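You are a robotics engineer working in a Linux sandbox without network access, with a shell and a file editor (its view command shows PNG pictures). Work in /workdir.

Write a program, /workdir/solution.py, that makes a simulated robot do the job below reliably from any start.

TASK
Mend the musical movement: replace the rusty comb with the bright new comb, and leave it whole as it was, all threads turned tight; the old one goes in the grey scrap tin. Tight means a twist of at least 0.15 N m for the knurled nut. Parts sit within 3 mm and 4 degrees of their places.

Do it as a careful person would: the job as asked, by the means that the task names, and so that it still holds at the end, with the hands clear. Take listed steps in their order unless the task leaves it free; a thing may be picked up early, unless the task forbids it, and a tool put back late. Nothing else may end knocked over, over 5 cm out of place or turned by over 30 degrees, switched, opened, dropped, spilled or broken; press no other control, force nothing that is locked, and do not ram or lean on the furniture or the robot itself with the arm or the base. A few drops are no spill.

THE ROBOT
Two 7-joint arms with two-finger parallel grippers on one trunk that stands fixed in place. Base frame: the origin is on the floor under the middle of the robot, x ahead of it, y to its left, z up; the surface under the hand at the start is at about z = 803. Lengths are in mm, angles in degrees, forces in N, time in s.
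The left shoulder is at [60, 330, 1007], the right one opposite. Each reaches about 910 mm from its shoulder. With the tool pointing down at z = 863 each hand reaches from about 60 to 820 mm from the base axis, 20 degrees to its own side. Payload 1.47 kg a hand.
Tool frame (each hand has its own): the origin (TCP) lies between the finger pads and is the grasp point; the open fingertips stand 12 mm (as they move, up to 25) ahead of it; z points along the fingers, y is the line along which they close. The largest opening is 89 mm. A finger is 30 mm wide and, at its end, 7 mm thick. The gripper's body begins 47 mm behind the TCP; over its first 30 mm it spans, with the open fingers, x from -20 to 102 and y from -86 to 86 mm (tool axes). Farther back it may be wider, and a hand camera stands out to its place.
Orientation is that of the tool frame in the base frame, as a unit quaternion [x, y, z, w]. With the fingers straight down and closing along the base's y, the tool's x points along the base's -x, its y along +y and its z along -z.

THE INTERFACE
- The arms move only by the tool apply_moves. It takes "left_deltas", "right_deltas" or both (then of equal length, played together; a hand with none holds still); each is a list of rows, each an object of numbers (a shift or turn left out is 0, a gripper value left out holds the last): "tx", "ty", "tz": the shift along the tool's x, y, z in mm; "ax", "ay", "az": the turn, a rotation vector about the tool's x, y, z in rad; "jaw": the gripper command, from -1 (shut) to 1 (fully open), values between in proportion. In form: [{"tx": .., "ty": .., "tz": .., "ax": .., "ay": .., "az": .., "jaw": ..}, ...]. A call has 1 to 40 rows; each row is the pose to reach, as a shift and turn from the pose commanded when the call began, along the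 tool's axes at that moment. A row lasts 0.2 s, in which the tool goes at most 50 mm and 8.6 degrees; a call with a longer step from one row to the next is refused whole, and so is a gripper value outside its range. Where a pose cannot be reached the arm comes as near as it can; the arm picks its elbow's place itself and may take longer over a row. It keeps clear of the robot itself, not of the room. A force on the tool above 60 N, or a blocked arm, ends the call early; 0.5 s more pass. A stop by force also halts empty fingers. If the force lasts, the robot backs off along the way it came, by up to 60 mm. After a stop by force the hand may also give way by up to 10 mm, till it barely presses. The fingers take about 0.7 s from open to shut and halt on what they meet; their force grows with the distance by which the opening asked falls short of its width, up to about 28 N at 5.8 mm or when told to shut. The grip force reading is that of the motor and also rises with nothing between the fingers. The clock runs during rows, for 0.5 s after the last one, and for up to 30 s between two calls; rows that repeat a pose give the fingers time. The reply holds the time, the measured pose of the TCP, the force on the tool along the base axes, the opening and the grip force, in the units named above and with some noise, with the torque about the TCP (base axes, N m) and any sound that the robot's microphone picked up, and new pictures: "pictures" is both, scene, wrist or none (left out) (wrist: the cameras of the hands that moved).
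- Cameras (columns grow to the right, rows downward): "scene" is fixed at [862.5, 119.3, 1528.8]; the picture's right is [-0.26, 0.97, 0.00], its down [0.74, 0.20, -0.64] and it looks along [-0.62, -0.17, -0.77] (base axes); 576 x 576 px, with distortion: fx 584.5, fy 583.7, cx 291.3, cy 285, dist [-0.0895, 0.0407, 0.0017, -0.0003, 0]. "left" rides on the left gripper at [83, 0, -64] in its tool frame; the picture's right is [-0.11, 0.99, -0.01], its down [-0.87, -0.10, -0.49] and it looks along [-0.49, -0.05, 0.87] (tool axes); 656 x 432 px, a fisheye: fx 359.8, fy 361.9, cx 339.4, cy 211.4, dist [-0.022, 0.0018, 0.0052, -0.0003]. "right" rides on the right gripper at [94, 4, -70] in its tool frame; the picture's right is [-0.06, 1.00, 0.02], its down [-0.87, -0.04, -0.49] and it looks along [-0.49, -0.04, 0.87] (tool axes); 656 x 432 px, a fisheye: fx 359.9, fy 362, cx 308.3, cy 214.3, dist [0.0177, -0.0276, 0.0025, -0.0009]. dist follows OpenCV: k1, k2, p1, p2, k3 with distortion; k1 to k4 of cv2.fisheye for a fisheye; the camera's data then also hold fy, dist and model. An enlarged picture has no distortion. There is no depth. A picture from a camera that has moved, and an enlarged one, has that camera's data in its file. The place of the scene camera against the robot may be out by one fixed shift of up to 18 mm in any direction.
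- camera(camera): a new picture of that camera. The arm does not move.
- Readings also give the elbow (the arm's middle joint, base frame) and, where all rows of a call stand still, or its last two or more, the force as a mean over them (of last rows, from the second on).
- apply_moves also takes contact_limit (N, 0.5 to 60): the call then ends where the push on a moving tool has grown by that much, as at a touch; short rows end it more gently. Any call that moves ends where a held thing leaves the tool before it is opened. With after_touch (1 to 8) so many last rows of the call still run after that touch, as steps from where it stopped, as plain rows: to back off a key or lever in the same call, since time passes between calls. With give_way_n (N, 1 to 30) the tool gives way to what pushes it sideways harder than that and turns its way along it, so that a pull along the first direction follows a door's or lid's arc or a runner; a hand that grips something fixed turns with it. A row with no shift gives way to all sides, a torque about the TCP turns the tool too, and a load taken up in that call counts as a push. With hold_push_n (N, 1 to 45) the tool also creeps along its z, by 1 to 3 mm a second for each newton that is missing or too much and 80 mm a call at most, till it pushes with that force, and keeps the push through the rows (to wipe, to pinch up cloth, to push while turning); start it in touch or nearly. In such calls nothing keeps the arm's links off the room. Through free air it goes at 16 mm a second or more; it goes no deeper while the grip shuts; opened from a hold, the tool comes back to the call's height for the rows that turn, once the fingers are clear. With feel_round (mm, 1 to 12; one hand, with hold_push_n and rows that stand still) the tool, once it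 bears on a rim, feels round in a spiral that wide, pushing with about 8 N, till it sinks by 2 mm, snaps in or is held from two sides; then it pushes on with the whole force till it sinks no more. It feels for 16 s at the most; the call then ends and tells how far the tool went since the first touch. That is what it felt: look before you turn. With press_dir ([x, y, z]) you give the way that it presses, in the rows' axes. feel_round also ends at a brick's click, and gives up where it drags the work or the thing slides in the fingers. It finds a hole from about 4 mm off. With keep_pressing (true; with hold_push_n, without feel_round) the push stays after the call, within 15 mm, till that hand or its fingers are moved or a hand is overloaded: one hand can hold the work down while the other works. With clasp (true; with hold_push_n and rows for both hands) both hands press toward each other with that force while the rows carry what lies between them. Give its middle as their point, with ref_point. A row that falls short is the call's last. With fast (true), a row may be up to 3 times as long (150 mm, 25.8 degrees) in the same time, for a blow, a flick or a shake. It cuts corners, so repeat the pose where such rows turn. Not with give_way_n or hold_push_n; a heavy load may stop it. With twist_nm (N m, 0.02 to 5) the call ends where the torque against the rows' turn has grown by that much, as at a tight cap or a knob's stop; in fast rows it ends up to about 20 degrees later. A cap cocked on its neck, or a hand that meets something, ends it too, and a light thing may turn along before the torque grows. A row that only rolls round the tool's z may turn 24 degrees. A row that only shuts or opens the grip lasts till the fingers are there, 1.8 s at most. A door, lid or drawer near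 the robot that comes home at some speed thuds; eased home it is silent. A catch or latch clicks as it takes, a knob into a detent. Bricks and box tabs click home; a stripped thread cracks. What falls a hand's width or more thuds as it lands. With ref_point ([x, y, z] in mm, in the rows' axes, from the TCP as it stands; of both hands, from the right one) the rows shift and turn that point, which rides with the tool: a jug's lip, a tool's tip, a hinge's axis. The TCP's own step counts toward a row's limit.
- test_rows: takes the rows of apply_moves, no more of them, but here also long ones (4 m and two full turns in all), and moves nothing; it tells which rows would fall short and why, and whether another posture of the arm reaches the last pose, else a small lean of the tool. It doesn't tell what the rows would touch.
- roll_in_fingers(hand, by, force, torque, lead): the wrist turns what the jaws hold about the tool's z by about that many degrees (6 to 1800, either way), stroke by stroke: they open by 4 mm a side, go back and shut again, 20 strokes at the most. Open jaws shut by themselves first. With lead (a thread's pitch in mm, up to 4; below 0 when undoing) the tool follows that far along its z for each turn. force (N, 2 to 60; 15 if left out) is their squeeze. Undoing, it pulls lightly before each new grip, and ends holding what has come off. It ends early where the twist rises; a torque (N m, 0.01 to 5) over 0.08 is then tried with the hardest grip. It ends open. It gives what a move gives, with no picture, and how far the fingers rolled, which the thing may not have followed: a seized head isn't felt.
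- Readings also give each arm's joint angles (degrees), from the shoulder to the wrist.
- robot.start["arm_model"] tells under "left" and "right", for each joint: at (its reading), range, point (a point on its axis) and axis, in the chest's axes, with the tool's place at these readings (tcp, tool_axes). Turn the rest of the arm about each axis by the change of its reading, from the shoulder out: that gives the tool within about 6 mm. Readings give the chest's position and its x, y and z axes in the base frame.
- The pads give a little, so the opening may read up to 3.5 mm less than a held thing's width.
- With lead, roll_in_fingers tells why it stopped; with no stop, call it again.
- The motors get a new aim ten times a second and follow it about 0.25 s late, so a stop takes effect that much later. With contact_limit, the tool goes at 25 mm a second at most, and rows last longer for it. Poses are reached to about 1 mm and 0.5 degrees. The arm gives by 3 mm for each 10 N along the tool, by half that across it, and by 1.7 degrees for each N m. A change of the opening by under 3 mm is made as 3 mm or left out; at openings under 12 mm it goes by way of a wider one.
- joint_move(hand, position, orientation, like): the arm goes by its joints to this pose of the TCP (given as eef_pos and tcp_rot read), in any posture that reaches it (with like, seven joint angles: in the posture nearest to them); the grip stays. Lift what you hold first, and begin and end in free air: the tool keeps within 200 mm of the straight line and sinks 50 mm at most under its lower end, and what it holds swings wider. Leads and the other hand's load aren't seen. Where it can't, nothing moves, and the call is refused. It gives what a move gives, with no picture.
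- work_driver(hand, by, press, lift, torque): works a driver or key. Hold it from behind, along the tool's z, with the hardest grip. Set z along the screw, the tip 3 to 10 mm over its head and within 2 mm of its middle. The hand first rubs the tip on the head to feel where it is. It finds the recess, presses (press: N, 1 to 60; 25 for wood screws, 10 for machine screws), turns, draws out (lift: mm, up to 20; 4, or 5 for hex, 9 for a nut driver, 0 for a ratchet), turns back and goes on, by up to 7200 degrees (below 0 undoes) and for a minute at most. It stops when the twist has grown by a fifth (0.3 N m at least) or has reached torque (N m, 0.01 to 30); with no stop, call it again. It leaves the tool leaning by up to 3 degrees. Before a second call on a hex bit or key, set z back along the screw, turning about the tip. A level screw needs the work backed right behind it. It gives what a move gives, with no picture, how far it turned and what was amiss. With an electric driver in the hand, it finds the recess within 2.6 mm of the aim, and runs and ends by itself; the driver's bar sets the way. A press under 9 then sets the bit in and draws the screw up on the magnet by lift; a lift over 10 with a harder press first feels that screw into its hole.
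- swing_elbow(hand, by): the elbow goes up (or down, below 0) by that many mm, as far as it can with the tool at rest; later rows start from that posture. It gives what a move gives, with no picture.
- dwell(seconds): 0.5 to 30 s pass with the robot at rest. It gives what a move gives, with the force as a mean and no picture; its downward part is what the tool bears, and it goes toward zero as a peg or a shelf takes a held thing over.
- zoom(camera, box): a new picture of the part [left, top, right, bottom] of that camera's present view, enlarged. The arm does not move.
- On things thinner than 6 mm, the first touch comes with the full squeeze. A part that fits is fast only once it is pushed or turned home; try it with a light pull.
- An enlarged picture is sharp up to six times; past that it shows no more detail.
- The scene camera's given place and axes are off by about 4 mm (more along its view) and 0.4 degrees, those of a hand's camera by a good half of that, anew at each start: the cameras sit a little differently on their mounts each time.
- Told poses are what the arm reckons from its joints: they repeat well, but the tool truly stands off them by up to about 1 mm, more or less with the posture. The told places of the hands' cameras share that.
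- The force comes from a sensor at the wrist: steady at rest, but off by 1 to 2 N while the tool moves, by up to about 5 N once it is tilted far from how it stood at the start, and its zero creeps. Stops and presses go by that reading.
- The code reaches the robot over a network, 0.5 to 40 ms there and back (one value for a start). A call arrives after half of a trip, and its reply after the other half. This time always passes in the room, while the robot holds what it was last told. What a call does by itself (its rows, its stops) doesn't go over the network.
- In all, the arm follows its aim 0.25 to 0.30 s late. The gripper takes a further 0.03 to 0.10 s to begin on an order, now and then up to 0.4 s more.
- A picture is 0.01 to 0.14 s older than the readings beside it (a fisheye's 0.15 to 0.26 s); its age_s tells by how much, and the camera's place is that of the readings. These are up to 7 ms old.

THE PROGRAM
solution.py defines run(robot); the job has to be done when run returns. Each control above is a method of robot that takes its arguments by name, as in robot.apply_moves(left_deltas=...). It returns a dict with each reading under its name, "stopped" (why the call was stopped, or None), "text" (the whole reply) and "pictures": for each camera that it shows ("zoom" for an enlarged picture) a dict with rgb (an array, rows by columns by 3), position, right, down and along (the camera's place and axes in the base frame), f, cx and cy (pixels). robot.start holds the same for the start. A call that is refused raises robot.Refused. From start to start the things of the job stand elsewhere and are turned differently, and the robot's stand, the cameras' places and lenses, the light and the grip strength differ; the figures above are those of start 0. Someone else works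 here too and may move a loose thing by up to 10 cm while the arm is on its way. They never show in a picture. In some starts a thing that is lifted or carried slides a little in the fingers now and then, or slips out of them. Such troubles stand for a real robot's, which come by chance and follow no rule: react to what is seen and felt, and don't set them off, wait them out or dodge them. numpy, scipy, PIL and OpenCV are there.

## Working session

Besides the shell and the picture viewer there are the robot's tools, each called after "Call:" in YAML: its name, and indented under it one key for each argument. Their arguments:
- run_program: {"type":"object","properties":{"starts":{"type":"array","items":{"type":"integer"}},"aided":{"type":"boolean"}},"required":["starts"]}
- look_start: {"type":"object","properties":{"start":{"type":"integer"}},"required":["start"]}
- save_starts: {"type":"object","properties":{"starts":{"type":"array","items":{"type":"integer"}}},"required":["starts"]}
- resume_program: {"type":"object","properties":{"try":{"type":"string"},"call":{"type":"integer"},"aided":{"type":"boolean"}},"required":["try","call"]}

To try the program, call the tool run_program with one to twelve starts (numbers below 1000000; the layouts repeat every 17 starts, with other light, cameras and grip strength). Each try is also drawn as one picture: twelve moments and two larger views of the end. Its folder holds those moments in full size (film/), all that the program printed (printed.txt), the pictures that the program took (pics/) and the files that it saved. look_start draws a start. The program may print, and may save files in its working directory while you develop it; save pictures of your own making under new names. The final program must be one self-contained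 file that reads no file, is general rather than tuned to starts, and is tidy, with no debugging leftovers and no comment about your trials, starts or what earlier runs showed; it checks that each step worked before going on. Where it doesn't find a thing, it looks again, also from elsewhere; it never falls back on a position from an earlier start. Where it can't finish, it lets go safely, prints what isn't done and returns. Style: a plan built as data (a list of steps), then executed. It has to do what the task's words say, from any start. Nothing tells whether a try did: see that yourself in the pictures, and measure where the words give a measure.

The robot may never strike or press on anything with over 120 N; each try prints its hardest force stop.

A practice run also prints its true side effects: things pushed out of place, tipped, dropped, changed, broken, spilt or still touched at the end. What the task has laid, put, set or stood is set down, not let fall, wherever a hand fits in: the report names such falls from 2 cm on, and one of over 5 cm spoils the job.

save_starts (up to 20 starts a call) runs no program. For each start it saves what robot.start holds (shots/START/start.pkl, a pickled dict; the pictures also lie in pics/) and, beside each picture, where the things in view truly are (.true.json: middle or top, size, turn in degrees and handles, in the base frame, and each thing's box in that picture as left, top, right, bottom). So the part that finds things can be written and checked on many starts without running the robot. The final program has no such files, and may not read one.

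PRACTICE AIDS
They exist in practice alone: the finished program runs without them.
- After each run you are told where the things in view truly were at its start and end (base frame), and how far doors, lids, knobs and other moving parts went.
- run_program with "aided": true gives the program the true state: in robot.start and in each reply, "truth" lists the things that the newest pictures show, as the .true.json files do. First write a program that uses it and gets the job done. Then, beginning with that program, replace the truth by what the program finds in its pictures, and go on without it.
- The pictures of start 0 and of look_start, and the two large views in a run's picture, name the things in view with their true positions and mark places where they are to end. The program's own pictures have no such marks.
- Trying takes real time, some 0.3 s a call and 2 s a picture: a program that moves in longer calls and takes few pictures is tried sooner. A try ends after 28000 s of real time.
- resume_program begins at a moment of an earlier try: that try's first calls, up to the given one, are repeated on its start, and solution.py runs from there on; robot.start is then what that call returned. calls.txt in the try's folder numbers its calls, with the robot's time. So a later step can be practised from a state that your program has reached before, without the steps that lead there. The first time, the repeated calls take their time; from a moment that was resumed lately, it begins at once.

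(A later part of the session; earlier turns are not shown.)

```bash
cd /workdir/dev; cat parts/60_bench.py parts/70_reach.py
```

```text
# ---------------------------------------------------------- what lies where

ROUGH_TABLE_HEIGHT = 803.0
GOOD_FIT, CLEAR_FIT = 0.5, 0.6
# How far a guess may be off: x, y, z, three turns, size and width.
LYING = (2, 2, 0, 0, 0, 2, 0.003, 0)
SEATED = (0.3, 0.3, 0.3, 0.1, 0.1, 0.3, 0.002, 0)
THREADED = (0.2, 0.2, 2, 0.1, 0.1, 0, 0, 0)
JUST_GRIPPED = (3, 3, 0, 0, 1, 2, 0, 0)
SUNK_IN_HAND = (0.15, 0.6, 3, 0, 1, 1, 0, 0)
SWUNG_IN_HAND = (2, 0.6, 1.5, 0, 3, 1, 0, 0)
TUMBLED, SEEN_AGAIN = (3, 3, 4, 12, 12, 12, 0, 0), (0.6, 0.6, 0.6, 0, 0, 0, 0, 0)
UNMEASURED = (3, 3, 0, 0, 0, 2, 0.02, 0)
TIN_LYING = (2, 2, 0.5, 0, 0, 2, 0.025, 0.03)
SEEN_FROM_AFAR = (5, 5, 8, 0, 0, 3, 0.03, 0.03)


class Bench:
    """The things of the job, kept up to date from pictures."""

    def __init__(self):
        self.movement, self.tin = Thing("movement", MOVEMENT), Thing("scrap tin", TIN)
        self.parts = {part.name: part for part in (
            Thing("cover", COVER, (0, 0, COVER_SEAT)),
            Thing("first nut", NUT, (STUD_X, STUD_Y, NUT_SEAT)),
            Thing("second nut", NUT, (-STUD_X, STUD_Y, NUT_SEAT)),
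            Thing("clamp bar", BAR, (0, STUD_Y, BAR_SEAT)),
            Thing("rusty comb", comb_shape(RUST), (0, STUD_Y, COMB_SEAT)),
            Thing("new comb", comb_shape(STEEL), (0, STUD_Y, COMB_SEAT)))}
        for part in self.parts.values():
            if part.name != "new comb":
                part.carrier, part.local = self.movement, part.seat
        self.table, self.misses = None, []

    @property
    def things(self):
        return [t for t in (self.movement, self.tin, *self.parts.values())
                if t.local and (t.carrier is not self.movement or self.movement.local)]

    def carried_by(self, thing):
        return [part for part in self.parts.values() if part.carrier is thing]

    def relief(self, margin, without=None, strangers=True):
        standing = [t for t in self.things if t is not without and not isinstance(t.carrier, Arm)]
        return self.table.relief([solid for thing in standing for solid in thing.solids()], margin, strangers)

    def stands_on_table(self, thing):
        return not thing.carrier and thing.pose.R[2, 2] > 0.9999 and abs(thing.pose.p[2] - self.table.z) < 0.01

    def lies_in_tin(self, thing):
        corners = thing.corners()
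        return outside(corners, self.tin.pose, self.tin.limits).max() == 0 and corners[:, 2].max() < self.table.z + 24

    def lay_table_at(self, z):
        self.table.z = z
        for thing in self.things:
            if not thing.carrier:
                thing.rest_at(thing.pose.at_height(z))

    def resize(self, scale):
        self.movement.scale = np.ones(3) * scale
        for part in self.parts.values():
            part.scale = self.movement.scale
            if part.carrier is self.movement:
                part.local = part.seat

    def outline(self, thing):
        """The level edges of a thing, in its frame; the movement is seen together with its parts."""
        parts = self.carried_by(thing) if thing is self.movement else []
        return np.concatenate([thing.edges] + [part.local(part.edges[::2]) for part in parts])

    def stud_edges(self, eye):
        """The comb's block and the sides of the studs, as seen from a point in the movement's frame."""
        edges = [rectangle(-37.9, 37.9, STUD_Y - 8.1, STUD_Y + 8.1, COMB_SEAT, 4, 1)]
        for x in (-STUD_X, STUD_X):
            foot = np.array([x, STUD_Y, COMB_SEAT + 2])
            side = 2.35 * unit(np.cross(UP, eye - foot))
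            if np.linalg.norm((eye - foot)[:2]) > 40:
                edges += [segment(foot + s, foot + s + 24 * UP, 2) for s in (side, -side)]
        return np.concatenate(edges) * self.movement.scale

    def solids_beside(self, thing, opaque=False):
        return [solid for other in self.things if thing not in (other, other.carrier) for solid in other.solids(None, opaque)]

    def fit(self, views, thing, guess, spread, reaches=(1.6, 1.0, 0.6, 0.6), edges=None):
        """How well the thing fits near a guess, with its pose and the change of its size."""
        others, parts = self.solids_beside(thing, True), self.carried_by(thing)
        edges = self.outline(thing) if edges is None else edges
        if thing is self.movement:
            edges = np.concatenate([edges, self.stud_edges(guess.inverse()(views[0].pose.p))])
        pivot = Pose()
        if isinstance(thing.carrier, Arm):
            pivot = Pose(UP * (thing.shape.grip[0] + 6), guess.R.T @ thing.carrier.pose.R)

        def posed(values):
            return guess @ pivot @ nudge(values) @ pivot.inverse(), 1 + values[6] + values[7] * np.array([0, 1, 0])

        def sights(values):
            pose, growth = posed(values)
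            return [(view, pose(edges * growth)) for view in views]

        def solids(values):
            pose = posed(values)[0]
            return others + thing.solids(pose, True) + [s for part in parts for s in part.solids(pose @ part.local, True)]

        values, share = fit_edges(sights, spread, reaches, solids)
        return (share, *posed(values))

    def candidates(self, view, thing, guess, radius, turns, cell, count):
        """Likely poses of a thing within a radius and a turn of the guess, with their scores."""
        edges = self.outline(thing)
        step = np.degrees(1.6 * cell / np.abs(edges[..., 0]).max())
        turns = min(turns, thing.shape.period / 2)
        yaws = np.linspace(-turns, turns, 2 * int(np.ceil(turns / step)) + 1)
        matches = match_edges(view, edges[::1 + len(edges) // 150], guess, radius, yaws, cell, 4 * count)
        others = [t for t in self.things if t is not thing and not t.carrier and t.shape.period == thing.shape.period]
        return [(score, pose) for score, pose in matches if thing.has_its_hue(view, pose)
                and (not self.table or self.table.at(self.table.inland, pose.p) > -10)
                and all(pose.distance_to(other.pose) > 14 for other in others)][:count]

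    def best_fit(self, view, thing, guesses, radius, turns, spread):
        """The share of edges that fit, and the pose, where a thing fits best around some guesses."""
        cell = 2.0 if thing is self.tin else max(0.5 if thing.shape is NUT else 0.8, radius / 120)
        reaches = (2.5, 1.6, 1.0, 1.0) if thing is self.tin else (1.6, 1.0, 0.6, 0.6)
        found = [c for guess in guesses for c in self.candidates(view, thing, guess, radius, turns, cell, 4)]
        poses = [pose for score, pose in sorted(found, key=first)[-4:] if score > 0.75 * max(found, key=first)[0]]
        fits = [self.fit([view], thing, pose, spread, reaches) for pose in (thing.pose, *poses)]
        return max(fits[fits[0][0] < CLEAR_FIT:], key=first, default=(0, None))[:2]

    def recognise(self, view, thing, guesses=None, radius=12.0, turns=10.0):
        """Looks for a thing in a view; where it is found, its pose is brought up to date."""
        spread = TIN_LYING if thing is self.tin else LYING
        share, pose = self.best_fit(view, thing, guesses or [thing.pose], radius, turns, spread)
        if share > GOOD_FIT:
            thing.rest_at(pose, thing.carrier)
        return share > GOOD_FIT

    def gauge(self, view, thing):
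        """Takes the pose of a thing just gripped, while its height is still known."""
        share, pose, _ = self.fit([view], thing, thing.pose, JUST_GRIPPED, (2.5, 1.6, 1.0, 0.6, 0.6))
        if share > GOOD_FIT:
            thing.rest_at(pose, thing.carrier)

    def recognise_held(self, view, thing):
        """Finds how a thing sits in the fingers, where it may have sunk or even swung."""
        tool = thing.carrier.pose
        share, pose, _ = max((self.fit([view], thing, thing.pose.shifted(-UP * sunk), SUNK_IN_HAND)
                              for sunk in (0, -2, 2, 4, 6, 8)), key=first)
        if share < GOOD_FIT + 0.2:
            hinge = tool @ Pose([0, 0, 18])
            guesses = [hinge @ nudge([0, 0, sunk, 0, angle, 0]) @ hinge.inverse() @ thing.pose
                       for sunk, angle in grid([0, 4], range(-36, 37, 6))]
            swung = self.best_fit(view, thing, guesses, 14, 6, SWUNG_IN_HAND)
            share, pose = swung if swung[0] > share + 0.08 else (share, pose)
        if share > GOOD_FIT:
            thing.rest_at(pose, thing.carrier)
        return share > GOOD_FIT

    def recognise_seated(self, view, part):
        """Whether a part is seen on its seat in the movement."""
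        seat = self.movement.pose @ part.seat
        if part.shape is NUT:
            share, pose, _ = max((self.fit([view], part, seat.shifted(UP * z), THREADED) for z in (0, 2, 4, 6)), key=first)
            seat = seat.at_height(pose.p[2])
        else:
            share, pose, _ = self.fit([view], part, seat, LYING if part.shape is COVER else SEATED)
            seat = level([*pose.p[:2], seat.p[2]], pose.yaw) if part.shape is COVER else seat
        there = share > GOOD_FIT and part.has_its_hue(view, pose)
        if there:
            part.rest_at(seat, self.movement)
        return there

    def support(self, part, pose):
        """How far the points of a part would lie above the table and outside other things."""
        points = pose(part.all_edges[:, 0])
        return np.minimum(gap_to(points, self.solids_beside(part)), points[:, 2] - self.table.z)

    def may_lie_at(self, part, pose):
        """Whether a part would neither float there nor stick in something."""
        gaps = self.support(part, pose)
        on_table = self.table.at(self.table.inland, pose.p) > -10 and part.corners(pose)[:, 2].min() > self.table.z - 8
        return on_table and gaps.min() < 5 and np.mean(gaps < -3) < 0.3

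    def tumbled_guesses(self, views, part, middle, radius):
        """The likeliest poses of a part that may lie any way up, on the table or on other things."""
        centre, size = part.limits.mean(0), part.limits[1, 0]
        cell, turns, templates = 1.2 + size / 32, [], []
        for pitch, roll in part.shape.tumbles:
            tipped = Pose(R=turn("y", pitch) @ turn("x", roll)) @ Pose(-centre)
            edges = tipped(part.all_edges)
            edges = edges[in_sight(UP * 1e4, edges.mean(1), part.solids(tipped, True))]
            edges = edges[np.linspace(0, len(edges) - 1, 60).astype(int)]
            for yaw in np.arange(0, part.shape.period or 360, np.degrees(1.6 * cell / size)):
                turns.append(level([0, 0, 0], yaw) @ tipped)
                templates.append(edges @ turn("z", yaw).T)
        solids = self.solids_beside(part) + [(other.pose, other.limits + [[-2], [2]]) for other in self.things
                                             if other is not part and other.shape is part.shape]
        matches = match_in_space(views, templates, middle, radius, 62 + centre[2], cell, solids)
        guesses, axes = [], [0, 2] if part.shape.period else [2]
        for index in np.argsort([-score for score, _ in matches])[:600]:
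            pose = turns[index].shifted(matches[index][1])
            rivals = [other for other in guesses if np.linalg.norm(pose(centre) - other(centre)) < 4 * cell]
            novel = all(np.sum(pose.R * other.R, 0)[axes].min() < 0.88 for other in rivals)
            if novel and len(rivals) < 10 and self.may_lie_at(part, pose):
                guesses.append(pose)
        return [pose for pose in guesses if any(part.has_its_hue(view, pose) for view in views)][:30]

    def recognise_tumbled(self, views, part, middle, radius):
        """Looks for a part in views from several sides; where it is found, its pose is brought up to date."""
        edges, found = part.all_edges, []
        for guess in self.tumbled_guesses(views, part, middle, radius):
            pose = self.fit(views, part, guess, TUMBLED, (3, 2, 1.5, 1.0), edges)[1]
            share = np.mean(sorted(self.fit([view], part, pose, SEEN_AGAIN, (1.0, 0.6), edges)[0] for view in views)[1:])
            if share > (GOOD_FIT if part.shape.clear else CLEAR_FIT) and self.may_lie_at(part, pose):
                found.append((share - 0.03 * np.clip(abs(self.support(part, pose).min()), 1, 4), pose))
        if found:
            self.come_to_rest(part, part.twin_nearest(max(found, key=first)[1]))
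        return bool(found)

    def come_to_rest(self, part, pose):
        """Notes where a part has fallen: upright on the table, onto its seat, or anyhow."""
        seat = self.movement.pose @ part.seat
        off, is_nut = seat.inverse() @ pose, part.shape is NUT
        upright = pose.R[2, 2] > 0 and pose.tilt < (15 if is_nut else 6)
        if upright and pose.p[2] < self.table.z + 2.2:
            part.rest_at(level([*pose.p[:2], self.table.z], pose.yaw))
        elif upright and np.hypot(*off.p[:2]) < 2.5 and (off.p[2] < 8 if is_nut else off.p[2] < 3 and abs(off.yaw) < 3):
            part.rest_at(seat.at_height(pose.p[2]) if is_nut else seat, self.movement)
        else:
            part.rest_at(pose)

    def discover(self, views, thing, z):
        """Takes the likeliest pose of a thing in views from high up; tells whether there is one."""
        cell = float(np.clip(thing.limits[1, 0] / 30, 1.2, 2.5))
        found = [c for view in views for c in self.candidates(view, thing, Pose([*view.pose.p[:2], z]), 230, 180, cell, 2)]
        score, pose = max(found, key=first, default=(0, None))
        if score > 0.25:
            thing.rest_at(pose)
        return score > 0.25

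    def triangulate(self, views, thing):
        """Fits a thing in several views; tells the height at which it lies."""
        spread = SEEN_FROM_AFAR if thing is self.tin else (*SEEN_FROM_AFAR[:7], 0)
        thing.rest_at(self.fit(views, thing, thing.pose, spread, (7, 5, 3, 2, 1.5))[1])
        return thing.pose.p[2]

    def measure_movement(self, view):
        """Finds the movement's size and pose, either way round, in a close view; tells whether it is there."""
        movement, fits = self.movement, []
        for way in (0, 180):
            guess, trials = movement.pose @ level([0, 0, 0], way), []
            for scale in np.arange(0.92, 1.11, 0.02):
                self.resize(scale)
                trials += [(*c, scale) for c in self.candidates(view, movement, guess, 20, 8, 1.2, 1)]
            _, guess, scale = max(trials, key=first, default=(0, guess, 1.0))
            self.resize(scale)
            share, pose, growth = self.fit([view], movement, guess, UNMEASURED)
            fits.append((share, pose, scale * growth))
        share, pose, scale = max(fits, key=first)
        self.resize(scale if share > GOOD_FIT else 1.0)
        if share > GOOD_FIT:
            movement.rest_at(pose)
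        return share > GOOD_FIT

    # Goals are lists of an orientation, the points where it may be had, and their costs.

    def free_spots(self, thing):
        """Where a thing can stand on the bare table, with room for the fingers."""
        table = self.table
        kept = [(t.pose, t.finger_room) for t in self.things if t.shape.grip and t is not thing and not t.carrier]
        taken = np.maximum(self.relief(0, thing), table.relief(kept, 0))
        room = ndimage.distance_transform_edt(taken < table.z + 1) * table.CELL
        firm = np.where(table.bare, table.inland, 0)
        away = np.linalg.norm(table.points - self.movement.pose([0, STUD_Y, 0]), axis=-1)
        near = ((room > 15) & (firm > 15) & (away < 380))[::2, ::2]
        points, away = table.points[::2, ::2][near] * [1, 1, 0] + UP * table.z, away[::2, ::2][near]
        sole = lattice(thing.limits * [1, 1, 0], 13)
        with_fingers = np.concatenate([sole, lattice(thing.finger_room * [1, 1, 0], 13)])
        goals = []
        for yaw in self.movement.pose.yaw + np.arange(0, 360, 12):
            R = turn("z", yaw)
            gap = table.at(room, points[:, None] + with_fingers @ R.T).min(1) - 6 * thing.shape.clear
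            rim = table.at(firm, points[:, None] + sole @ R.T).min(1)
            costs = 0.4 * away + 6 * np.maximum(0, 22 - gap) + np.interp(rim, [0, 40, 110], [350, 100, 0])
            good = (gap > 5) & (rim > 10)
            goals.append((R, points[good], costs[good]))
        return goals

    def seats(self, part):
        seat = self.movement.pose @ part.seat
        yaws = range(0, 360, 15) if part.shape is NUT else [0]
        return [(seat.R @ turn("z", yaw), seat.p[None], np.zeros(1)) for yaw in yaws]

    def spots_in_tin(self, comb):
        """Where a comb can be put on the tin's floor: flat or, to reach farther, edge first."""
        goals, inner = [], self.tin.limits[1, :2] - 6
        middles = grid(np.arange(-36, 37, 4), np.arange(-24, 25, 4), [3])
        for yaw, toward, tilt in np.concatenate([grid(range(0, 360, 15), [0], [0]),
                                                 grid(range(0, 360, 15), range(0, 360, 45), [8, 16])]):
            R = turn("z", toward) @ turn("x", tilt) @ turn("z", yaw - toward)
            corners = comb.corners(Pose(R=R))
            low, high = corners.min(0), corners.max(0)
            gap = (inner - np.abs(middles[:, :2]) - (high - low)[:2] / 2).min(1)
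            points = self.tin.pose(middles - [*(low + high)[:2] / 2, low[2]])
            goals.append((self.tin.pose.R @ R, points[gap > 7], 8 * (20 - gap[gap > 7]) + 15 * tilt - 10 * low[2]))
        return goals


# ------------------------------------------------------ choosing how to grip

# The ways that up may point in the frame of a tool that leans forward, back or aside.
TOOL_UPS = np.array([(downward([0, 0, 0], 0, lean).R @ turn("x", aside))[2]
                     for lean, aside in grid(range(-30, 64, 3), range(-54, 55, 6))])
TOOL_UPS = TOOL_UPS[TOOL_UPS[:, 2] < -0.44]
TOOL_TILTS = np.degrees(np.arccos(-TOOL_UPS[:, 2]))
LINE_OF_SIGHT = np.linspace([88, 0, -66], [45, 0, -20], 6)
SAMPLE_RANKS = np.arange(14) ** 3 // 3 + 3 * np.arange(14)


@dataclass(eq=False)
class Grip:
    tool: Pose              # in the frame of the thing
    width: float            # between the pads
    opening: float          # to come and to go with
    cost: float = 0.0


def way_out(tool):
    """The steepest way up between the pads."""
    return unit(UP - tool.R[2, 1] * tool.R[:, 1])


def usual_grips(thing):
    """Grips from above on an upright thing."""
    round_grip = thing.shape is NUT or thing.shape is COVER
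    leans = (0, 15, 30, 42, 50, 62) if thing.shape is COVER else (0,)
    grips = []
    for yaw, lean in grid(np.arange(0, 360, 20 if round_grip else 180), leans):
        tool = downward([0, 0, 0], yaw, lean)
        low_corner = [-15 * max(0, 1 - lean / 35), 0, thing.shape.grip[0] * thing.scale[2]]
        shift = turn("z", yaw) @ low_corner - tool([-15, 0, tips_ahead(thing.width)])
        grips.append(Grip(tool.shifted(shift), thing.width, thing.shape.grip[2], 2 * lean))
    return grips


def present_grip(arm):
    return Grip(arm.held.local.inverse(), arm.grip.width, arm.grip.opening)


def attitude_costs(thing, grip, either_way):
    """For each lean of the tool: the cost of setting the gripped thing down so, the less the more upright."""
    corners = hand_points(grip.opening, 300)
    hand = (corners @ TOOL_UPS.T - np.where(corners[:, 2:] < -35, 5, 0)).min(0)
    drop = np.maximum(0, (grip.tool.inverse()(thing.all_edges[::2, 0]) @ TOOL_UPS.T).min(0) - hand)
    cosine = np.clip(TOOL_UPS @ grip.tool.R[2], -1, 1)
    return 6 * np.degrees(np.arccos(abs(cosine) if either_way else cosine)) + TOOL_TILTS + 10 * drop + 2 * drop ** 2


def attitudes(thing, grip, either_way):
    """Good turns, with their costs, in which to set a gripped thing down; the tool leans less from one to the next."""
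    costs, options = attitude_costs(thing, grip, either_way), []
    for index in {np.argmin(np.where(TOOL_TILTS < limit, costs, np.inf)) for limit in (90, 50, 25)}:
        up = grip.tool.R @ TOOL_UPS[index]
        options.append((costs[index], turn("y", -np.degrees(np.arcsin(up[0]))) @ turn("x", heading(up[[2, 1]]))))
    return options


def tipped(goals, thing, turns):
    """Goals for an upright thing, changed for one that is turned."""
    centre, points = thing.limits.mean(0), thing.all_edges[:, 0]
    return [(R @ A, spots + R @ ((centre - A @ centre) * [1, 1, 0]) + UP * max(0, -np.min(points @ A[2])), costs + cost)
            for cost, A in turns for R, spots, costs in goals]


def effort(arm, pose):
    """How awkward tool poses of one orientation are for an arm; infinite where it cannot work in them."""
    outward = unit((pose.p - arm.shoulder) * [1, 1, 0])
    roll = np.abs(wrap(pose.spin()[0] - heading(outward.T)))
    stretch = arm.stretch(pose.shifted(UP * 30))
    lean_out = outward @ unit(pose.R[:, 2] * [1, 1, 0])
    cost = (0.2 * roll + 3 * np.maximum(0, stretch - 600) + 2 * np.maximum(0, 300 - pose.p[..., 0])
            + pose.tilt * np.interp(lean_out, [-1, -0.3, 0.6], [9, 3, 0]) + 12 * np.maximum(0, 28 - arm.bend(pose)))
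    return np.where((stretch > FULL_STRETCH) | (roll > FULL_ROLL - 0.8 * pose.tilt), np.inf, cost)


class Room:
    """The room that a hand has among all things but one."""

    def __init__(self, bench, thing):
        self.bench, self.thing, self.table = bench, thing, bench.table
        self.wide, self.close = bench.relief(8, thing), bench.relief(2, thing)
        self.known = [bench.relief(margin, thing, strangers=False) for margin in (-1, 2)]

    def crowding(self, arm, tool, opening, fingers=True):
        """The cost of coming close to other things, or of their hiding the fingers from the camera."""
        hand = hand_points(opening)
        body = np.concatenate([tool(hand[hand[:, 2] < -35]), tool(LINE_OF_SIGHT), arm.wrist_points(tool)])
        lack = self.table.at(self.wide, body) + 4 - body[:, 2]
        if fingers:
            lack = np.r_[lack, self.table.at(self.close, tool(hand)) - 1 - tool(hand)[:, 2]]
        return 300 + 5 * lack.max() + 3 * np.sum(lack > 0) if lack.max() > 0 else 0

    def blocking(self, grip):
        """The cost of what is in the fingers' way to a grip, or has been; infinite where they cannot get there."""
        tool = self.thing.pose @ grip.tool
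        hand = tool(np.concatenate([hand_points(grip.opening), hand_points(grip.opening, 3.5, -5)]))
        swept = np.concatenate([hand + way_out(tool) * back for back in (0, 7, 14)])
        hit, near = (max(0, -self.table.clearance(relief, swept)) for relief in self.known)
        hit = max(hit, -gap_to(swept, self.thing.solids()).min())
        misses = sum(tool.distance_to(miss) < 7 and np.abs(np.diag(tool.R.T @ miss.R)).min() > 0.95
                     for miss in self.bench.misses)
        return np.inf if hit > 2.5 or misses > 1 else 120 * hit + 15 * min(near, 10) + 200 * misses

    def usual_grips(self):
        """The usual grips that can be had."""
        if self.thing.carrier:
            return usual_grips(self.thing)
        grips = usual_grips(self.thing) if self.bench.stands_on_table(self.thing) else []
        return [replace(grip, cost=grip.cost + self.blocking(grip)) for grip in grips]

    def grips_at(self, middle, span):
        """Grips across a span, from all sides that lie open: a list for each orientation of the tool."""
        width, pose = np.linalg.norm(span), self.thing.pose
        opening = min(FULL_OPENING, round(width) + 10)
        base = 1.5 * abs(middle[0]) + np.interp(width, [3, 7, 45, 79, 86], [60, 0, 0, 80, 400])
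        for across in (unit(span), -unit(span)):
            sideways = unit(np.cross(pose.R[2] + 1e-6, across))
            for lean in range(-30, 61, 10):
                R = np.transpose([sideways, across, np.cross(sideways, across)]) @ turn("y", lean)
                tool, grips = pose @ Pose(R=R), []
                for aside, depth in grid([-10, -5, 0, 5, 10], [0, 2, 3.5, 6]) if tool.R[2, 2] < -0.48 else []:
                    inside = Pose(middle - R @ [aside, 0, tips_ahead(width) - depth], R)
                    cost = base + tool.tilt + 100 * abs(tool.R[2, 1]) + 0.3 * aside ** 2 + 2.5 * (6 - depth) ** 2
                    if (pose @ inside)(hand_points(round(width), 300))[:, 2].min() > self.table.z + 0.3:
                        grips.append(Grip(inside, width, opening, cost))
                if grips:
                    yield grips

    def any_grip(self, arms, either_way):
        """The best arm and grip for lifting a thing as it lies and turning it upright, or None."""
        thing, options = self.thing, []
        for hold in thing.shape.holds:
            for grips in self.grips_at(*np.multiply(hold, thing.scale)):
                efforts = [(effort(arm, thing.pose @ grips[0].tool), arm) for arm in arms]
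                for grip in grips if np.isfinite(min(efforts, key=first)[0]) else []:
                    cost = grip.cost + attitude_costs(thing, grip, either_way).min()
                    options += [(cost + more, arm, grip) for more, arm in efforts]
        return cheapest(options, lambda arm, grip: (
            self.blocking(grip) + self.crowding(arm, thing.pose @ grip.tool, grip.opening, fingers=False)))

    def choose(self, arms, grips, goals):
        """The best arm, grip and goal for moving the thing, or None."""
        thing, movement, options = self.thing, self.bench.movement, []
        for arm in arms:
            for grip in grips:
                cost = grip.cost
                if thing.local and thing.carrier is not arm:
                    tool = thing.pose @ grip.tool
                    cost = cost + effort(arm, tool) + self.crowding(arm, tool, grip.opening, fingers=False)
                for R, points, costs in goals if np.isfinite(cost) else []:
                    totals = cost + costs + effort(arm, Pose(points, R) @ grip.tool)
                    options += [(totals[i], arm, grip, Pose(points[i], R)) for i in np.argsort(totals)[
                        SAMPLE_RANKS[SAMPLE_RANKS < np.isfinite(totals).sum()]]]
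        return cheapest(options, lambda arm, grip, goal: self.crowding(
            arm, goal @ grip.tool, grip.opening, outside(goal.p, movement.pose, movement.limits) > 0))


def cheapest(options, surcharge):
    """The option whose cost is least once a surcharge, which takes long to reckon, is added; or None."""
    best = (np.inf,)
    for cost, *option in sorted(options, key=first)[:3000]:
        if cost < best[0]:
            best = min(best, (cost + surcharge(*option), *option), key=first)
    return best[1:] or None
```

```bash
cd /workdir/dev; cat parts/80_mender.py
```

```text
# ----------------------------------------------------------------- the work

SURVEY_ROUNDS = (((440, 100), (750, 100), (720, 320), (470, 320)),
                 ((330, 40), (600, 20), (620, 480), (330, 480)))
PITCH, STROKE, ENTRY = 0.8, 264.0, 14.0
TIGHT, SURELY_TIGHT = 0.165, 0.21     # N m, with a margin for the noise of the reading
FEELING_ROUND = ((0, 0), (1, 0), (-1, 0), (0, 1.2), (0, -1.2), (2.2, 0), (-2.2, 0),
                 (1.5, 1.5), (-1.5, -1.5), (1.5, -1.5), (-1.5, 1.5))


class Mender:
    """The skills that the steps of the plan call on."""

    def __init__(self, robot):
        self.arms = [Arm(robot, side) for side in ("left", "right")]
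        self.bench = Bench()

    # Moving about

    def rest(self, arm):
        if not arm.resting:
            arm.move(arm.drawn_in(arm.aim.at_height(max(arm.aim.p[2], ROUGH_TABLE_HEIGHT + 190))))
            arm.move(arm.pose_at([300, 420 * arm.outward, ROUGH_TABLE_HEIGHT + 350, -100 * arm.outward, 0, 0]))
            arm.resting = True

    def use(self, arm):
        for other in self.arms:
            if other is not arm or arm.tangled():
                self.rest(other)
        if arm.resting:
            arm.resting = False
            if self.bench.table:
                arm.unfold(self.bench.table.z + 210)

    def nearest_arm(self, point):
        return min(self.arms, key=lambda arm: (not arm.held, np.linalg.norm(point - arm.shoulder)))

    def travel(self, arm, goal):
        """Brings the hand and its load to a pose, or as near above it as the things there allow."""
        self.use(arm)
        table, relief = self.bench.table, self.bench.relief(12)
        load = [arm.held.local(lattice(arm.held.limits, 13))] if arm.held else []
        points = np.concatenate([hand_points(arm.opening), *load])
        way = [arm.aim] + arm.line(arm.aim, goal, 22)
        gaps = [table.clearance(relief, np.concatenate([pose(points), arm.wrist_points(pose)])) for pose in way]
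        needs = np.array([pose.p[2] + max(0, 12 - gap) for pose, gap in zip(way, gaps)])
        arch = np.minimum(np.maximum.accumulate(needs), np.maximum.accumulate(needs[::-1])[::-1])
        way = [pose.at_height(z) for pose, z in zip(way, ndimage.maximum_filter1d(arch, 3))]
        way = [arm.aim] + [arm.drawn_in(pose, FULL_STRETCH + 3) for pose in
                           (way[0], *way, way[-1], *[goal.at_height(needs[-1])] * 3)]
        arm.follow([pose for a, b in zip(way, way[1:]) for pose in arm.line(a, b, 30)])

    # Looking

    def overlook(self, arm, point, radius):
        """A view from higher up of the table around a point."""
        point = np.array([point[0], point[1], self.bench.table.z])
        pose = Pose(point + UP * 190, arm.aim.R) if arm.held else arm.facing(point, 300)
        self.travel(arm, arm.drawn_in(pose))
        return arm.look(point + grid([-radius, radius], [-radius, radius], [20]))

    def look_round(self, part, point, radius):
        """Looks from three sides for a part near a point; tells whether it is there."""
        table, arm, views = self.bench.table, self.nearest_arm(point), []
        point, span = np.array([point[0], point[1], table.z]), radius + 0.7 * part.limits[1, 0]
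        for roll, lean in ((0, 30), (-90, 0), (90, 0)):
            self.travel(arm, arm.drawn_in(arm.facing(point + UP * 25, 280 if part.shape is COVER else 220, roll, lean)))
            arm.set_jaws(FULL_OPENING)
            views.append(arm.look(point + grid([-span, span], [-span, span], [0, 60])))
        return self.bench.recognise_tumbled(views, part, point, radius)

    def stations(self, point):
        """Points on the table around a point, the nearest first."""
        table = self.bench.table
        points = point + sorted(grid([0, -150, 150], [0, -150, 150], [0]), key=np.linalg.norm)
        return points[table.at(table.inland, points) > -70]

    def search_level(self, thing, stations):
        """Looks for a thing that stands on the table; tells whether it is found."""
        bench, yaw = self.bench, thing.pose.yaw
        for point in stations:
            view = self.overlook(self.nearest_arm(point), point, 110 + 0.6 * thing.limits[1, 0])
            if bench.recognise(view, thing, [level([*point[:2], bench.table.z], yaw)], 125,
                               60 if thing is bench.movement else 180):
                return True
        return False

    def search(self, thing):
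        """Looks for a thing that is not where it was, in widening steps."""
        stations, is_part = self.stations(thing.middle), thing.name in self.bench.parts
        if not thing.lost and self.search_level(thing, stations[:1] if is_part else stations):
            return
        for point in stations if is_part else []:
            thing.lost = not (self.look_round(thing, point, 100) and self.look_round(thing, thing.middle, 28))
            if not thing.lost:
                return
        raise Trouble(f"the {thing.name} is not to be seen")

    def locate(self, arm, thing):
        """Looks at a thing from where the hand is; tells whether it is seen there, else searches for it."""
        bench = self.bench
        base = thing.carrier or thing
        view = arm.look(base.surroundings(18))
        if not bench.recognise(view, base):
            self.search(base)
        elif base is thing or bench.recognise_seated(view, thing):
            return True
        else:
            thing.lost = True
            self.search(thing)
        return False

    def survey(self):
        bench, comb, views = self.bench, self.bench.parts["new comb"], []
        for stations in SURVEY_ROUNDS:
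            for arm in self.arms:
                self.use(arm)
                arm.set_jaws(FULL_OPENING)
                shots = []
                for x, y in stations:
                    arm.move(arm.drawn_in(arm.facing([x, y * arm.outward, ROUGH_TABLE_HEIGHT], 430)))
                    shots.append((arm.look(), arm.pose))
                views += arm.calibrate(*zip(*shots))
            if all(bench.discover(views, thing, ROUGH_TABLE_HEIGHT) for thing in (bench.tin, comb)):
                z = 0.3 * bench.triangulate(views, bench.tin) + 0.7 * bench.triangulate(views, comb)
                if bench.discover(views, bench.movement, z):
                    bench.table = Table(views, z, (bench.movement, bench.tin, comb))
                    return bench.lay_table_at(z)
        raise Trouble("the movement, the new comb and the tin are not all to be seen")

    def touch_table(self):
        bench, probe = self.bench, Thing("fingertip", NUT)
        choice = Room(bench, probe).choose(self.arms, usual_grips(probe)[:1], bench.free_spots(probe))
        if not choice:
            raise Trouble("no bare table is within reach")
        arm, grip, spot = choice
        arm.set_jaws(15)
        self.travel(arm, (spot @ grip.tool).shifted(UP * 18))
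        if not arm.bear_on(arm.pose.p[2] - tips_ahead(15) - bench.table.z + 12):
            bench.table.shun(spot.p)
            raise Trouble("the table is not where it seemed to be")
        bench.lay_table_at(arm.pose.p[2] - tips_ahead(arm.opening))

    def measure_movement(self):
        movement = self.bench.movement
        for offset in ([0, 0, 0], [-40, 0, 0], [0, 40, 0]):
            if self.bench.measure_movement(self.overlook(self.nearest_arm(movement.pose.p), movement.pose.p + offset, 125)):
                return
        raise Trouble("the movement is not seen clearly")

    # Taking and putting

    def hover(self, arm, thing, grip):
        """Brings open fingers over a thing."""
        self.use(arm)
        arm.set_jaws(grip.opening)
        tool = thing.pose @ grip.tool
        self.travel(arm, tool.shifted(way_out(tool) * ENTRY))

    def still_there(self, arm, thing):
        expected = thing.pose
        return self.locate(arm, thing) and expected.distance_to(thing.pose) < 8

    def line_up(self, arm, tool, tolerance):
        above = tool.at_height(arm.aim.p[2])
        arm.move(above)
        arm.settle(above, tolerance)

    def close_on(self, arm, thing, grip):
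        """Lowers the fingers around a thing and shuts them; gives the tool's pose."""
        tool, arm.grip = thing.pose @ grip.tool, grip
        entry = tool.shifted(way_out(tool) * ENTRY)
        self.bench.misses.append(tool)
        self.line_up(arm, entry, 1.0)
        trim = arm.aim.p[2] - arm.pose.p[2]
        if arm.feel_along([entry.shifted(UP * trim), tool.shifted(UP * trim)], 4):
            if arm.pose.p[2] > tool.p[2] + 2.5:
                raise Trouble(f"the fingers met something on their way to the {thing.name}")
            tool = tool.at_height(max(tool.p[2], arm.pose.p[2] + 0.6))
        arm.settle(tool, 0.6)
        self.shut_on(arm, thing)
        self.bench.misses.pop()
        return tool

    def shut_on(self, arm, thing):
        arm.idle_twist = arm.reading("moment")[2]
        arm.set_jaws(0)
        if not max(1.5, arm.grip.width - 3.5) < arm.opening < arm.grip.width + 2.5:
            raise Trouble(f"the fingers did not close on the {thing.name}")

    def lift(self, arm, thing):
        """Draws a gripped thing gently up, until it is clear of what is under and beside it."""
        table = self.bench.table
        thing.rest_at(thing.pose, arm)
        arm.held = thing
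        if not thing.lost:
            self.bench.gauge(arm.look(thing.surroundings(14)), thing)
        relief = self.bench.relief(2, strangers=False)
        for _ in range(3):
            if not arm.feel(UP * max(1, 5 - table.clearance(relief, thing.pose(lattice(thing.limits, 4)))), 7, 3):
                return
        raise Trouble(f"the {thing.name} does not come free")

    def plan_pick(self, thing, goals):
        """The arm and the usual grip with which a thing can go straight to one of the goals, or None."""
        if thing.lost:
            self.search(thing)
        room = Room(self.bench, thing)
        grips = room.usual_grips()
        return room.choose(self.arms, grips, goals(thing)) if grips else None

    def retrieve(self, thing, goals, either_way=False):
        """Picks a thing up however it lies, and sets it down at a goal, as nearly upright as can be."""
        choice = Room(self.bench, thing).any_grip(self.arms, either_way)
        if not choice:
            raise Trouble(f"the {thing.name} lies where the fingers cannot take it")
        arm, grip = choice
        thing.lost = True
        self.hover(arm, thing, grip)
        self.close_on(arm, thing, grip)
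        self.lift(arm, thing)
        self.set_down(arm, goals, either_way)

    def take(self, thing, goals):
        """Picks a thing up for these goals; it goes by way of a free spot where its usual grip cannot do."""
        for _ in range(8):
            if thing.carrier in self.arms:
                arm = thing.carrier
                if not thing.lost and Room(self.bench, thing).choose([arm], [present_grip(arm)], goals(thing)):
                    return arm
                self.set_down(arm, self.halfway)
            choice = self.plan_pick(thing, goals) or self.plan_pick(thing, self.halfway)
            if not choice:
                self.retrieve(thing, self.halfway)
                continue
            arm, grip, _ = choice
            self.hover(arm, thing, grip)
            if self.still_there(arm, thing):
                self.close_on(arm, thing, grip)
                self.lift(arm, thing)
        raise Trouble(f"the {thing.name} cannot be brought to its place")

    def halfway(self, thing):
        """Free spots that cost the less, the better both arms reach them."""
        return [(R, points, costs + 5 * np.maximum(
            0, np.max([np.linalg.norm((points - arm.shoulder)[:, :2], axis=1) for arm in self.arms], 0) - 660))
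            for R, points, costs in self.bench.free_spots(thing)]

    def carry_over(self, arm, goals):
        """Brings a held thing over the best of the goals, and gives that one."""
        choice = Room(self.bench, arm.held).choose([arm], [present_grip(arm)], goals)
        if not choice:
            raise Trouble(f"no place for the {arm.held.name} is within reach")
        _, grip, goal = choice
        self.travel(arm, goal @ grip.tool)
        return goal

    def carry_over_seat(self, arm):
        """Brings a held part over its seat, with its grip and the movement seen afresh; gives the seat."""
        bench, part, movement = self.bench, arm.held, self.bench.movement
        for _ in range(5):
            seat, expected = self.carry_over(arm, bench.seats(part)), movement.pose
            if not bench.recognise_held(arm.look(part.surroundings(14)), part):
                part.lost = True
                raise Trouble(f"the {part.name} is not seen clearly between the fingers")
            if not bench.recognise(arm.look(movement.surroundings(14)), movement):
                self.search(movement)
            elif expected.distance_to(movement.pose) < 10:
                return movement.pose @ expected.inverse() @ seat
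        raise Trouble("the movement is not seen under the hand")

    def lower(self, arm, goal, tolerance=1.5):
        """Lowers the held thing until it bears on something; gives its height over the goal."""
        thing = arm.held
        self.line_up(arm, goal @ thing.local.inverse(), tolerance)
        met = arm.bear_on(thing.pose.p[2] - goal.p[2] + 5)
        return thing.pose.p[2] - goal.p[2] if met else -np.inf

    def release(self, arm):
        """Opens the fingers and draws them away."""
        arm.set_jaws(arm.grip.opening)
        arm.grip = None
        if way_out(arm.aim)[2] < 0.99:
            arm.feel(way_out(arm.aim) * 2 * ENTRY, 8, 4)
        self.travel(arm, arm.aim)

    def let_go(self, arm, pose, carrier=None):
        thing, arm.held = arm.held, None
        thing.rest_at(pose, carrier)
        self.release(arm)

    def set_down(self, arm, goals, either_way=False):
        """Sets a held thing down at one of the goals and looks how it lies."""
        thing = arm.held
        turns = attitudes(thing, present_grip(arm), either_way) if thing.lost else [(0, np.eye(3))]
        for _ in range(4):
            goal = self.carry_over(arm, tipped(goals(thing), thing, turns))
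            if -8 < self.lower(arm, goal) < 14:
                if thing.lost:
                    self.let_go(arm, goal)
                    return self.search(thing)
                self.let_go(arm, level([*goal.p[:2], thing.corners(goal)[:, 2].min()], goal.yaw))
                return self.locate(arm, thing)
            self.bench.table.shun(goal.p)
        raise Trouble(f"no firm place is found for the {thing.name}")

    # Turning the nuts

    def over_nut(self, nut, roll):
        """The arm for a nut on its stud, and the tool's pose that grips it."""
        arm = self.nearest_arm(nut.pose.p)
        return arm, downward(nut.pose.p + UP * (NUT.grip[0] + tips_ahead(nut.width)), arm.bearing(nut.pose.p) + roll)

    def grip_nut(self, nut, roll):
        for _ in range(5):
            arm, tool = self.over_nut(nut, roll)
            if arm.stretch(tool.shifted(UP * 25)) > FULL_STRETCH + 3:
                raise Trouble(f"the {nut.name} is out of reach")
            grip = Grip(nut.pose.inverse() @ tool, nut.width, NUT.grip[2])
            self.hover(arm, nut, grip)
            if self.still_there(arm, nut):
                return arm, self.close_on(arm, nut, grip)
        raise Trouble(f"the {nut.name} is not seen under the fingers")

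    def regrip(self, arm, nut, tool):
        arm.set_jaws(nut.width + 9)
        back = arm.screwing(arm.roll(tool) - arm.roll(arm.aim), 23.5, 0)
        arm.follow(back + arm.line(back[-1], tool, 5))
        arm.settle(tool, 0.7)
        self.shut_on(arm, nut)

    def draw_nearer(self):
        """Slides the movement by its nearer nut until both studs are within easy reach."""
        bench = self.bench
        for _ in range(4):
            reaches = []
            for nut in (part for part in bench.carried_by(bench.movement) if part.shape is NUT):
                arm, tool = self.over_nut(nut, 0)
                reaches.append((arm.stretch(tool.shifted(UP * 30)), arm, nut))
            stretch, far_arm, far_nut = max(reaches, key=first)
            if stretch < FULL_STRETCH - 4:
                return
            arm, _ = self.grip_nut(min(reaches, key=first)[2], 0)
            arm.feel(unit((far_arm.shoulder - far_nut.pose.p) * [1, 1, 0]) * min(25, stretch - EASY_STRETCH + 8), 20)
            self.release(arm)
            self.locate(arm, bench.movement)
        raise Trouble("the movement cannot be brought within reach")

    def unscrew(self, name):
        nut = self.bench.parts[name]
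        if nut.carrier is not self.bench.movement:
            return
        self.draw_nearer()
        arm, tool = self.grip_nut(nut, -STROKE / 2)
        arm.move(arm.aim.shifted(-UP * 3))        # pressed down, the movement does not turn along
        arm.follow(arm.screwing(48, 6, PITCH))
        arm.move(arm.aim.shifted(UP * 3))
        for _ in range(14):
            arm.follow(arm.screwing(STROKE / 2 - arm.roll(arm.aim), 23.5, PITCH), twist_nm=0.16)
            end = arm.aim
            if not arm.feel(UP * 4, 3, 0.6):
                nut.rest_at(nut.pose.at_height(arm.pose.p[2] - tips_ahead(nut.width) - NUT.grip[0]), nut.carrier)
                return self.lift(arm, nut)
            arm.move(end)
            tool = tool.at_height(end.p[2])
            self.regrip(arm, nut, tool)
        raise Trouble(f"the {name} does not come off")

    def tighten(self, name):
        nut, movement = self.bench.parts[name], self.bench.movement
        arm, tool = self.grip_nut(nut, STROKE / 2)
        lowest, twist = tool.p[2] - nut.local.p[2] + nut.seat.p[2], None
        for _ in range(14):
            arm.move(arm.aim.shifted(-UP))
            seated = arm.play(arm.screwing(-STROKE / 2 - arm.roll(arm.aim), 12, PITCH), twist_nm=0.07)
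            tool = tool.at_height(max(lowest, tool.p[2] - PITCH * STROKE / 360))
            self.regrip(arm, nut, tool)
            twist = self.pull_tight(arm) if seated else None
            if twist is not None:
                nut.rest_at(movement.pose @ nut.seat, movement)
                break
        self.release(arm)
        if twist is None or twist < TIGHT:
            raise Trouble(f"the {name} does not come tight")
        if self.locate(arm, nut) and nut.local.p[2] > nut.seat.p[2] + 2:
            raise Trouble(f"the {name} is fast but not down on the bar")

    def pull_tight(self, arm):
        """Turns a seated nut on in small steps, pressing the movement down so that it stays put.

        It ends when the twist is high enough or has had time to get there; gives that twist,
        or None if the nut still runs freely.
        """
        twists, highest, firm_steps = [0.0] * 3, 0.0, 0
        arm.move(arm.aim.shifted(-UP * 5))
        for _ in range(40):
            arm.follow(arm.screwing(-2.5, 2.5, PITCH))
            twists.append(arm.reading("moment")[2] - arm.idle_twist)
            highest = max(highest, np.mean(twists[-4:]))
            firm_steps += highest > 0.12
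            if highest >= SURELY_TIGHT or firm_steps > 9:
                break
        arm.move(arm.aim.shifted(UP * 5))
        return highest if firm_steps else None

    # Whole steps

    def parking(self, thing):
        """Free spots; a nut leaves the best one for the clamp bar, which needs more room."""
        bench, bar = self.bench, self.bench.parts["clamp bar"]
        spots, kept = bench.free_spots(thing), None
        if thing.shape is NUT and bar.carrier:
            kept = Room(bench, bar).choose(self.arms, usual_grips(bar), bench.free_spots(bar))
        return [(R, points, costs + 300 * (outside(points, kept[2], bar.limits) < 50))
                for R, points, costs in spots] if kept else spots

    def set_aside(self, name):
        part = self.bench.parts[name]
        for _ in range(6):
            if part.carrier:
                self.set_down(self.take(part, self.parking), self.parking)
            elif self.plan_pick(part, self.halfway):
                return
            elif not part.carrier:
                self.retrieve(part, self.halfway)
        raise Trouble(f"the {name} does not come to stand on the table")

    def scrap(self, name):
        bench, comb = self.bench, self.bench.parts[name]
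        for _ in range(5):
            at_hand = comb.carrier or self.plan_pick(comb, self.halfway)
            if not comb.carrier:
                self.search(bench.tin)
                if bench.lies_in_tin(comb):
                    return
            if at_hand:
                arm = self.take(comb, bench.spots_in_tin)
                self.search(bench.tin)
                self.set_down(arm, bench.spots_in_tin)
            else:
                self.retrieve(comb, lambda thing: bench.spots_in_tin(thing) + [
                    (R, points, costs + 600) for R, points, costs in self.halfway(thing)], either_way=True)
        raise Trouble(f"the {name} does not lie in the tin")

    def seat(self, arm):
        """Lowers a held part onto its seat, feeling round where it does not go down at once."""
        part, movement = arm.held, self.bench.movement
        home = {NUT: 7.0, COVER: 4.5}.get(part.shape, 4.0)
        for offset in FEELING_ROUND:
            seat = self.carry_over_seat(arm)
            height = self.lower(arm, seat.shifted(arm.aim.R @ [*offset, 0] * [1, 1, 0]), 0.45)
            stud_tops = movement.pose.p[2] + STUD_TOP * part.scale[2]
            if part.shape not in (NUT, COVER) and height > home and part.pose.p[2] < stud_tops - 5:
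                arm.bear_on(height + 2, 7)        # it is on the studs and rubs
                height = part.pose.p[2] - seat.p[2]
            if -4 < height < home:
                return self.let_go(arm, movement.pose @ part.seat, movement)
            arm.feel(UP * max(4, stud_tops + 6 - part.pose.p[2]), 12, 3)
        raise Trouble(f"the {part.name} does not go down onto its seat")

    def fit(self, name):
        bench, part = self.bench, self.bench.parts[name]
        for _ in range(4):
            if part.lost and part.carrier not in self.arms:
                self.search(part)
            if part.carrier is bench.movement and part.sits_true():
                return
            arm = self.take(part, bench.seats)
            self.seat(arm)
            if not self.locate(arm, part):
                part.lost = True
        raise Trouble(f"the {name} does not sit true")

    def withdraw(self):
        for arm in self.arms:
            self.rest(arm)

    def recover(self):
        """Frees the hands after something went wrong; what is still held stays in hand."""
        for arm in self.arms:
            if arm.grip and not arm.held:
                self.release(arm)
            elif self.bench.table and not arm.resting:
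                self.travel(arm, arm.aim)

    def give_up(self):
        for arm in self.arms:
            try:
                if arm.held:
                    self.set_down(arm, self.bench.free_spots)
            finally:
                if arm.held:
                    arm.bear_on(arm.pose.p[2] - self.bench.table.z)
                    self.let_go(arm, arm.held.pose)
        self.recover()
        self.withdraw()
```

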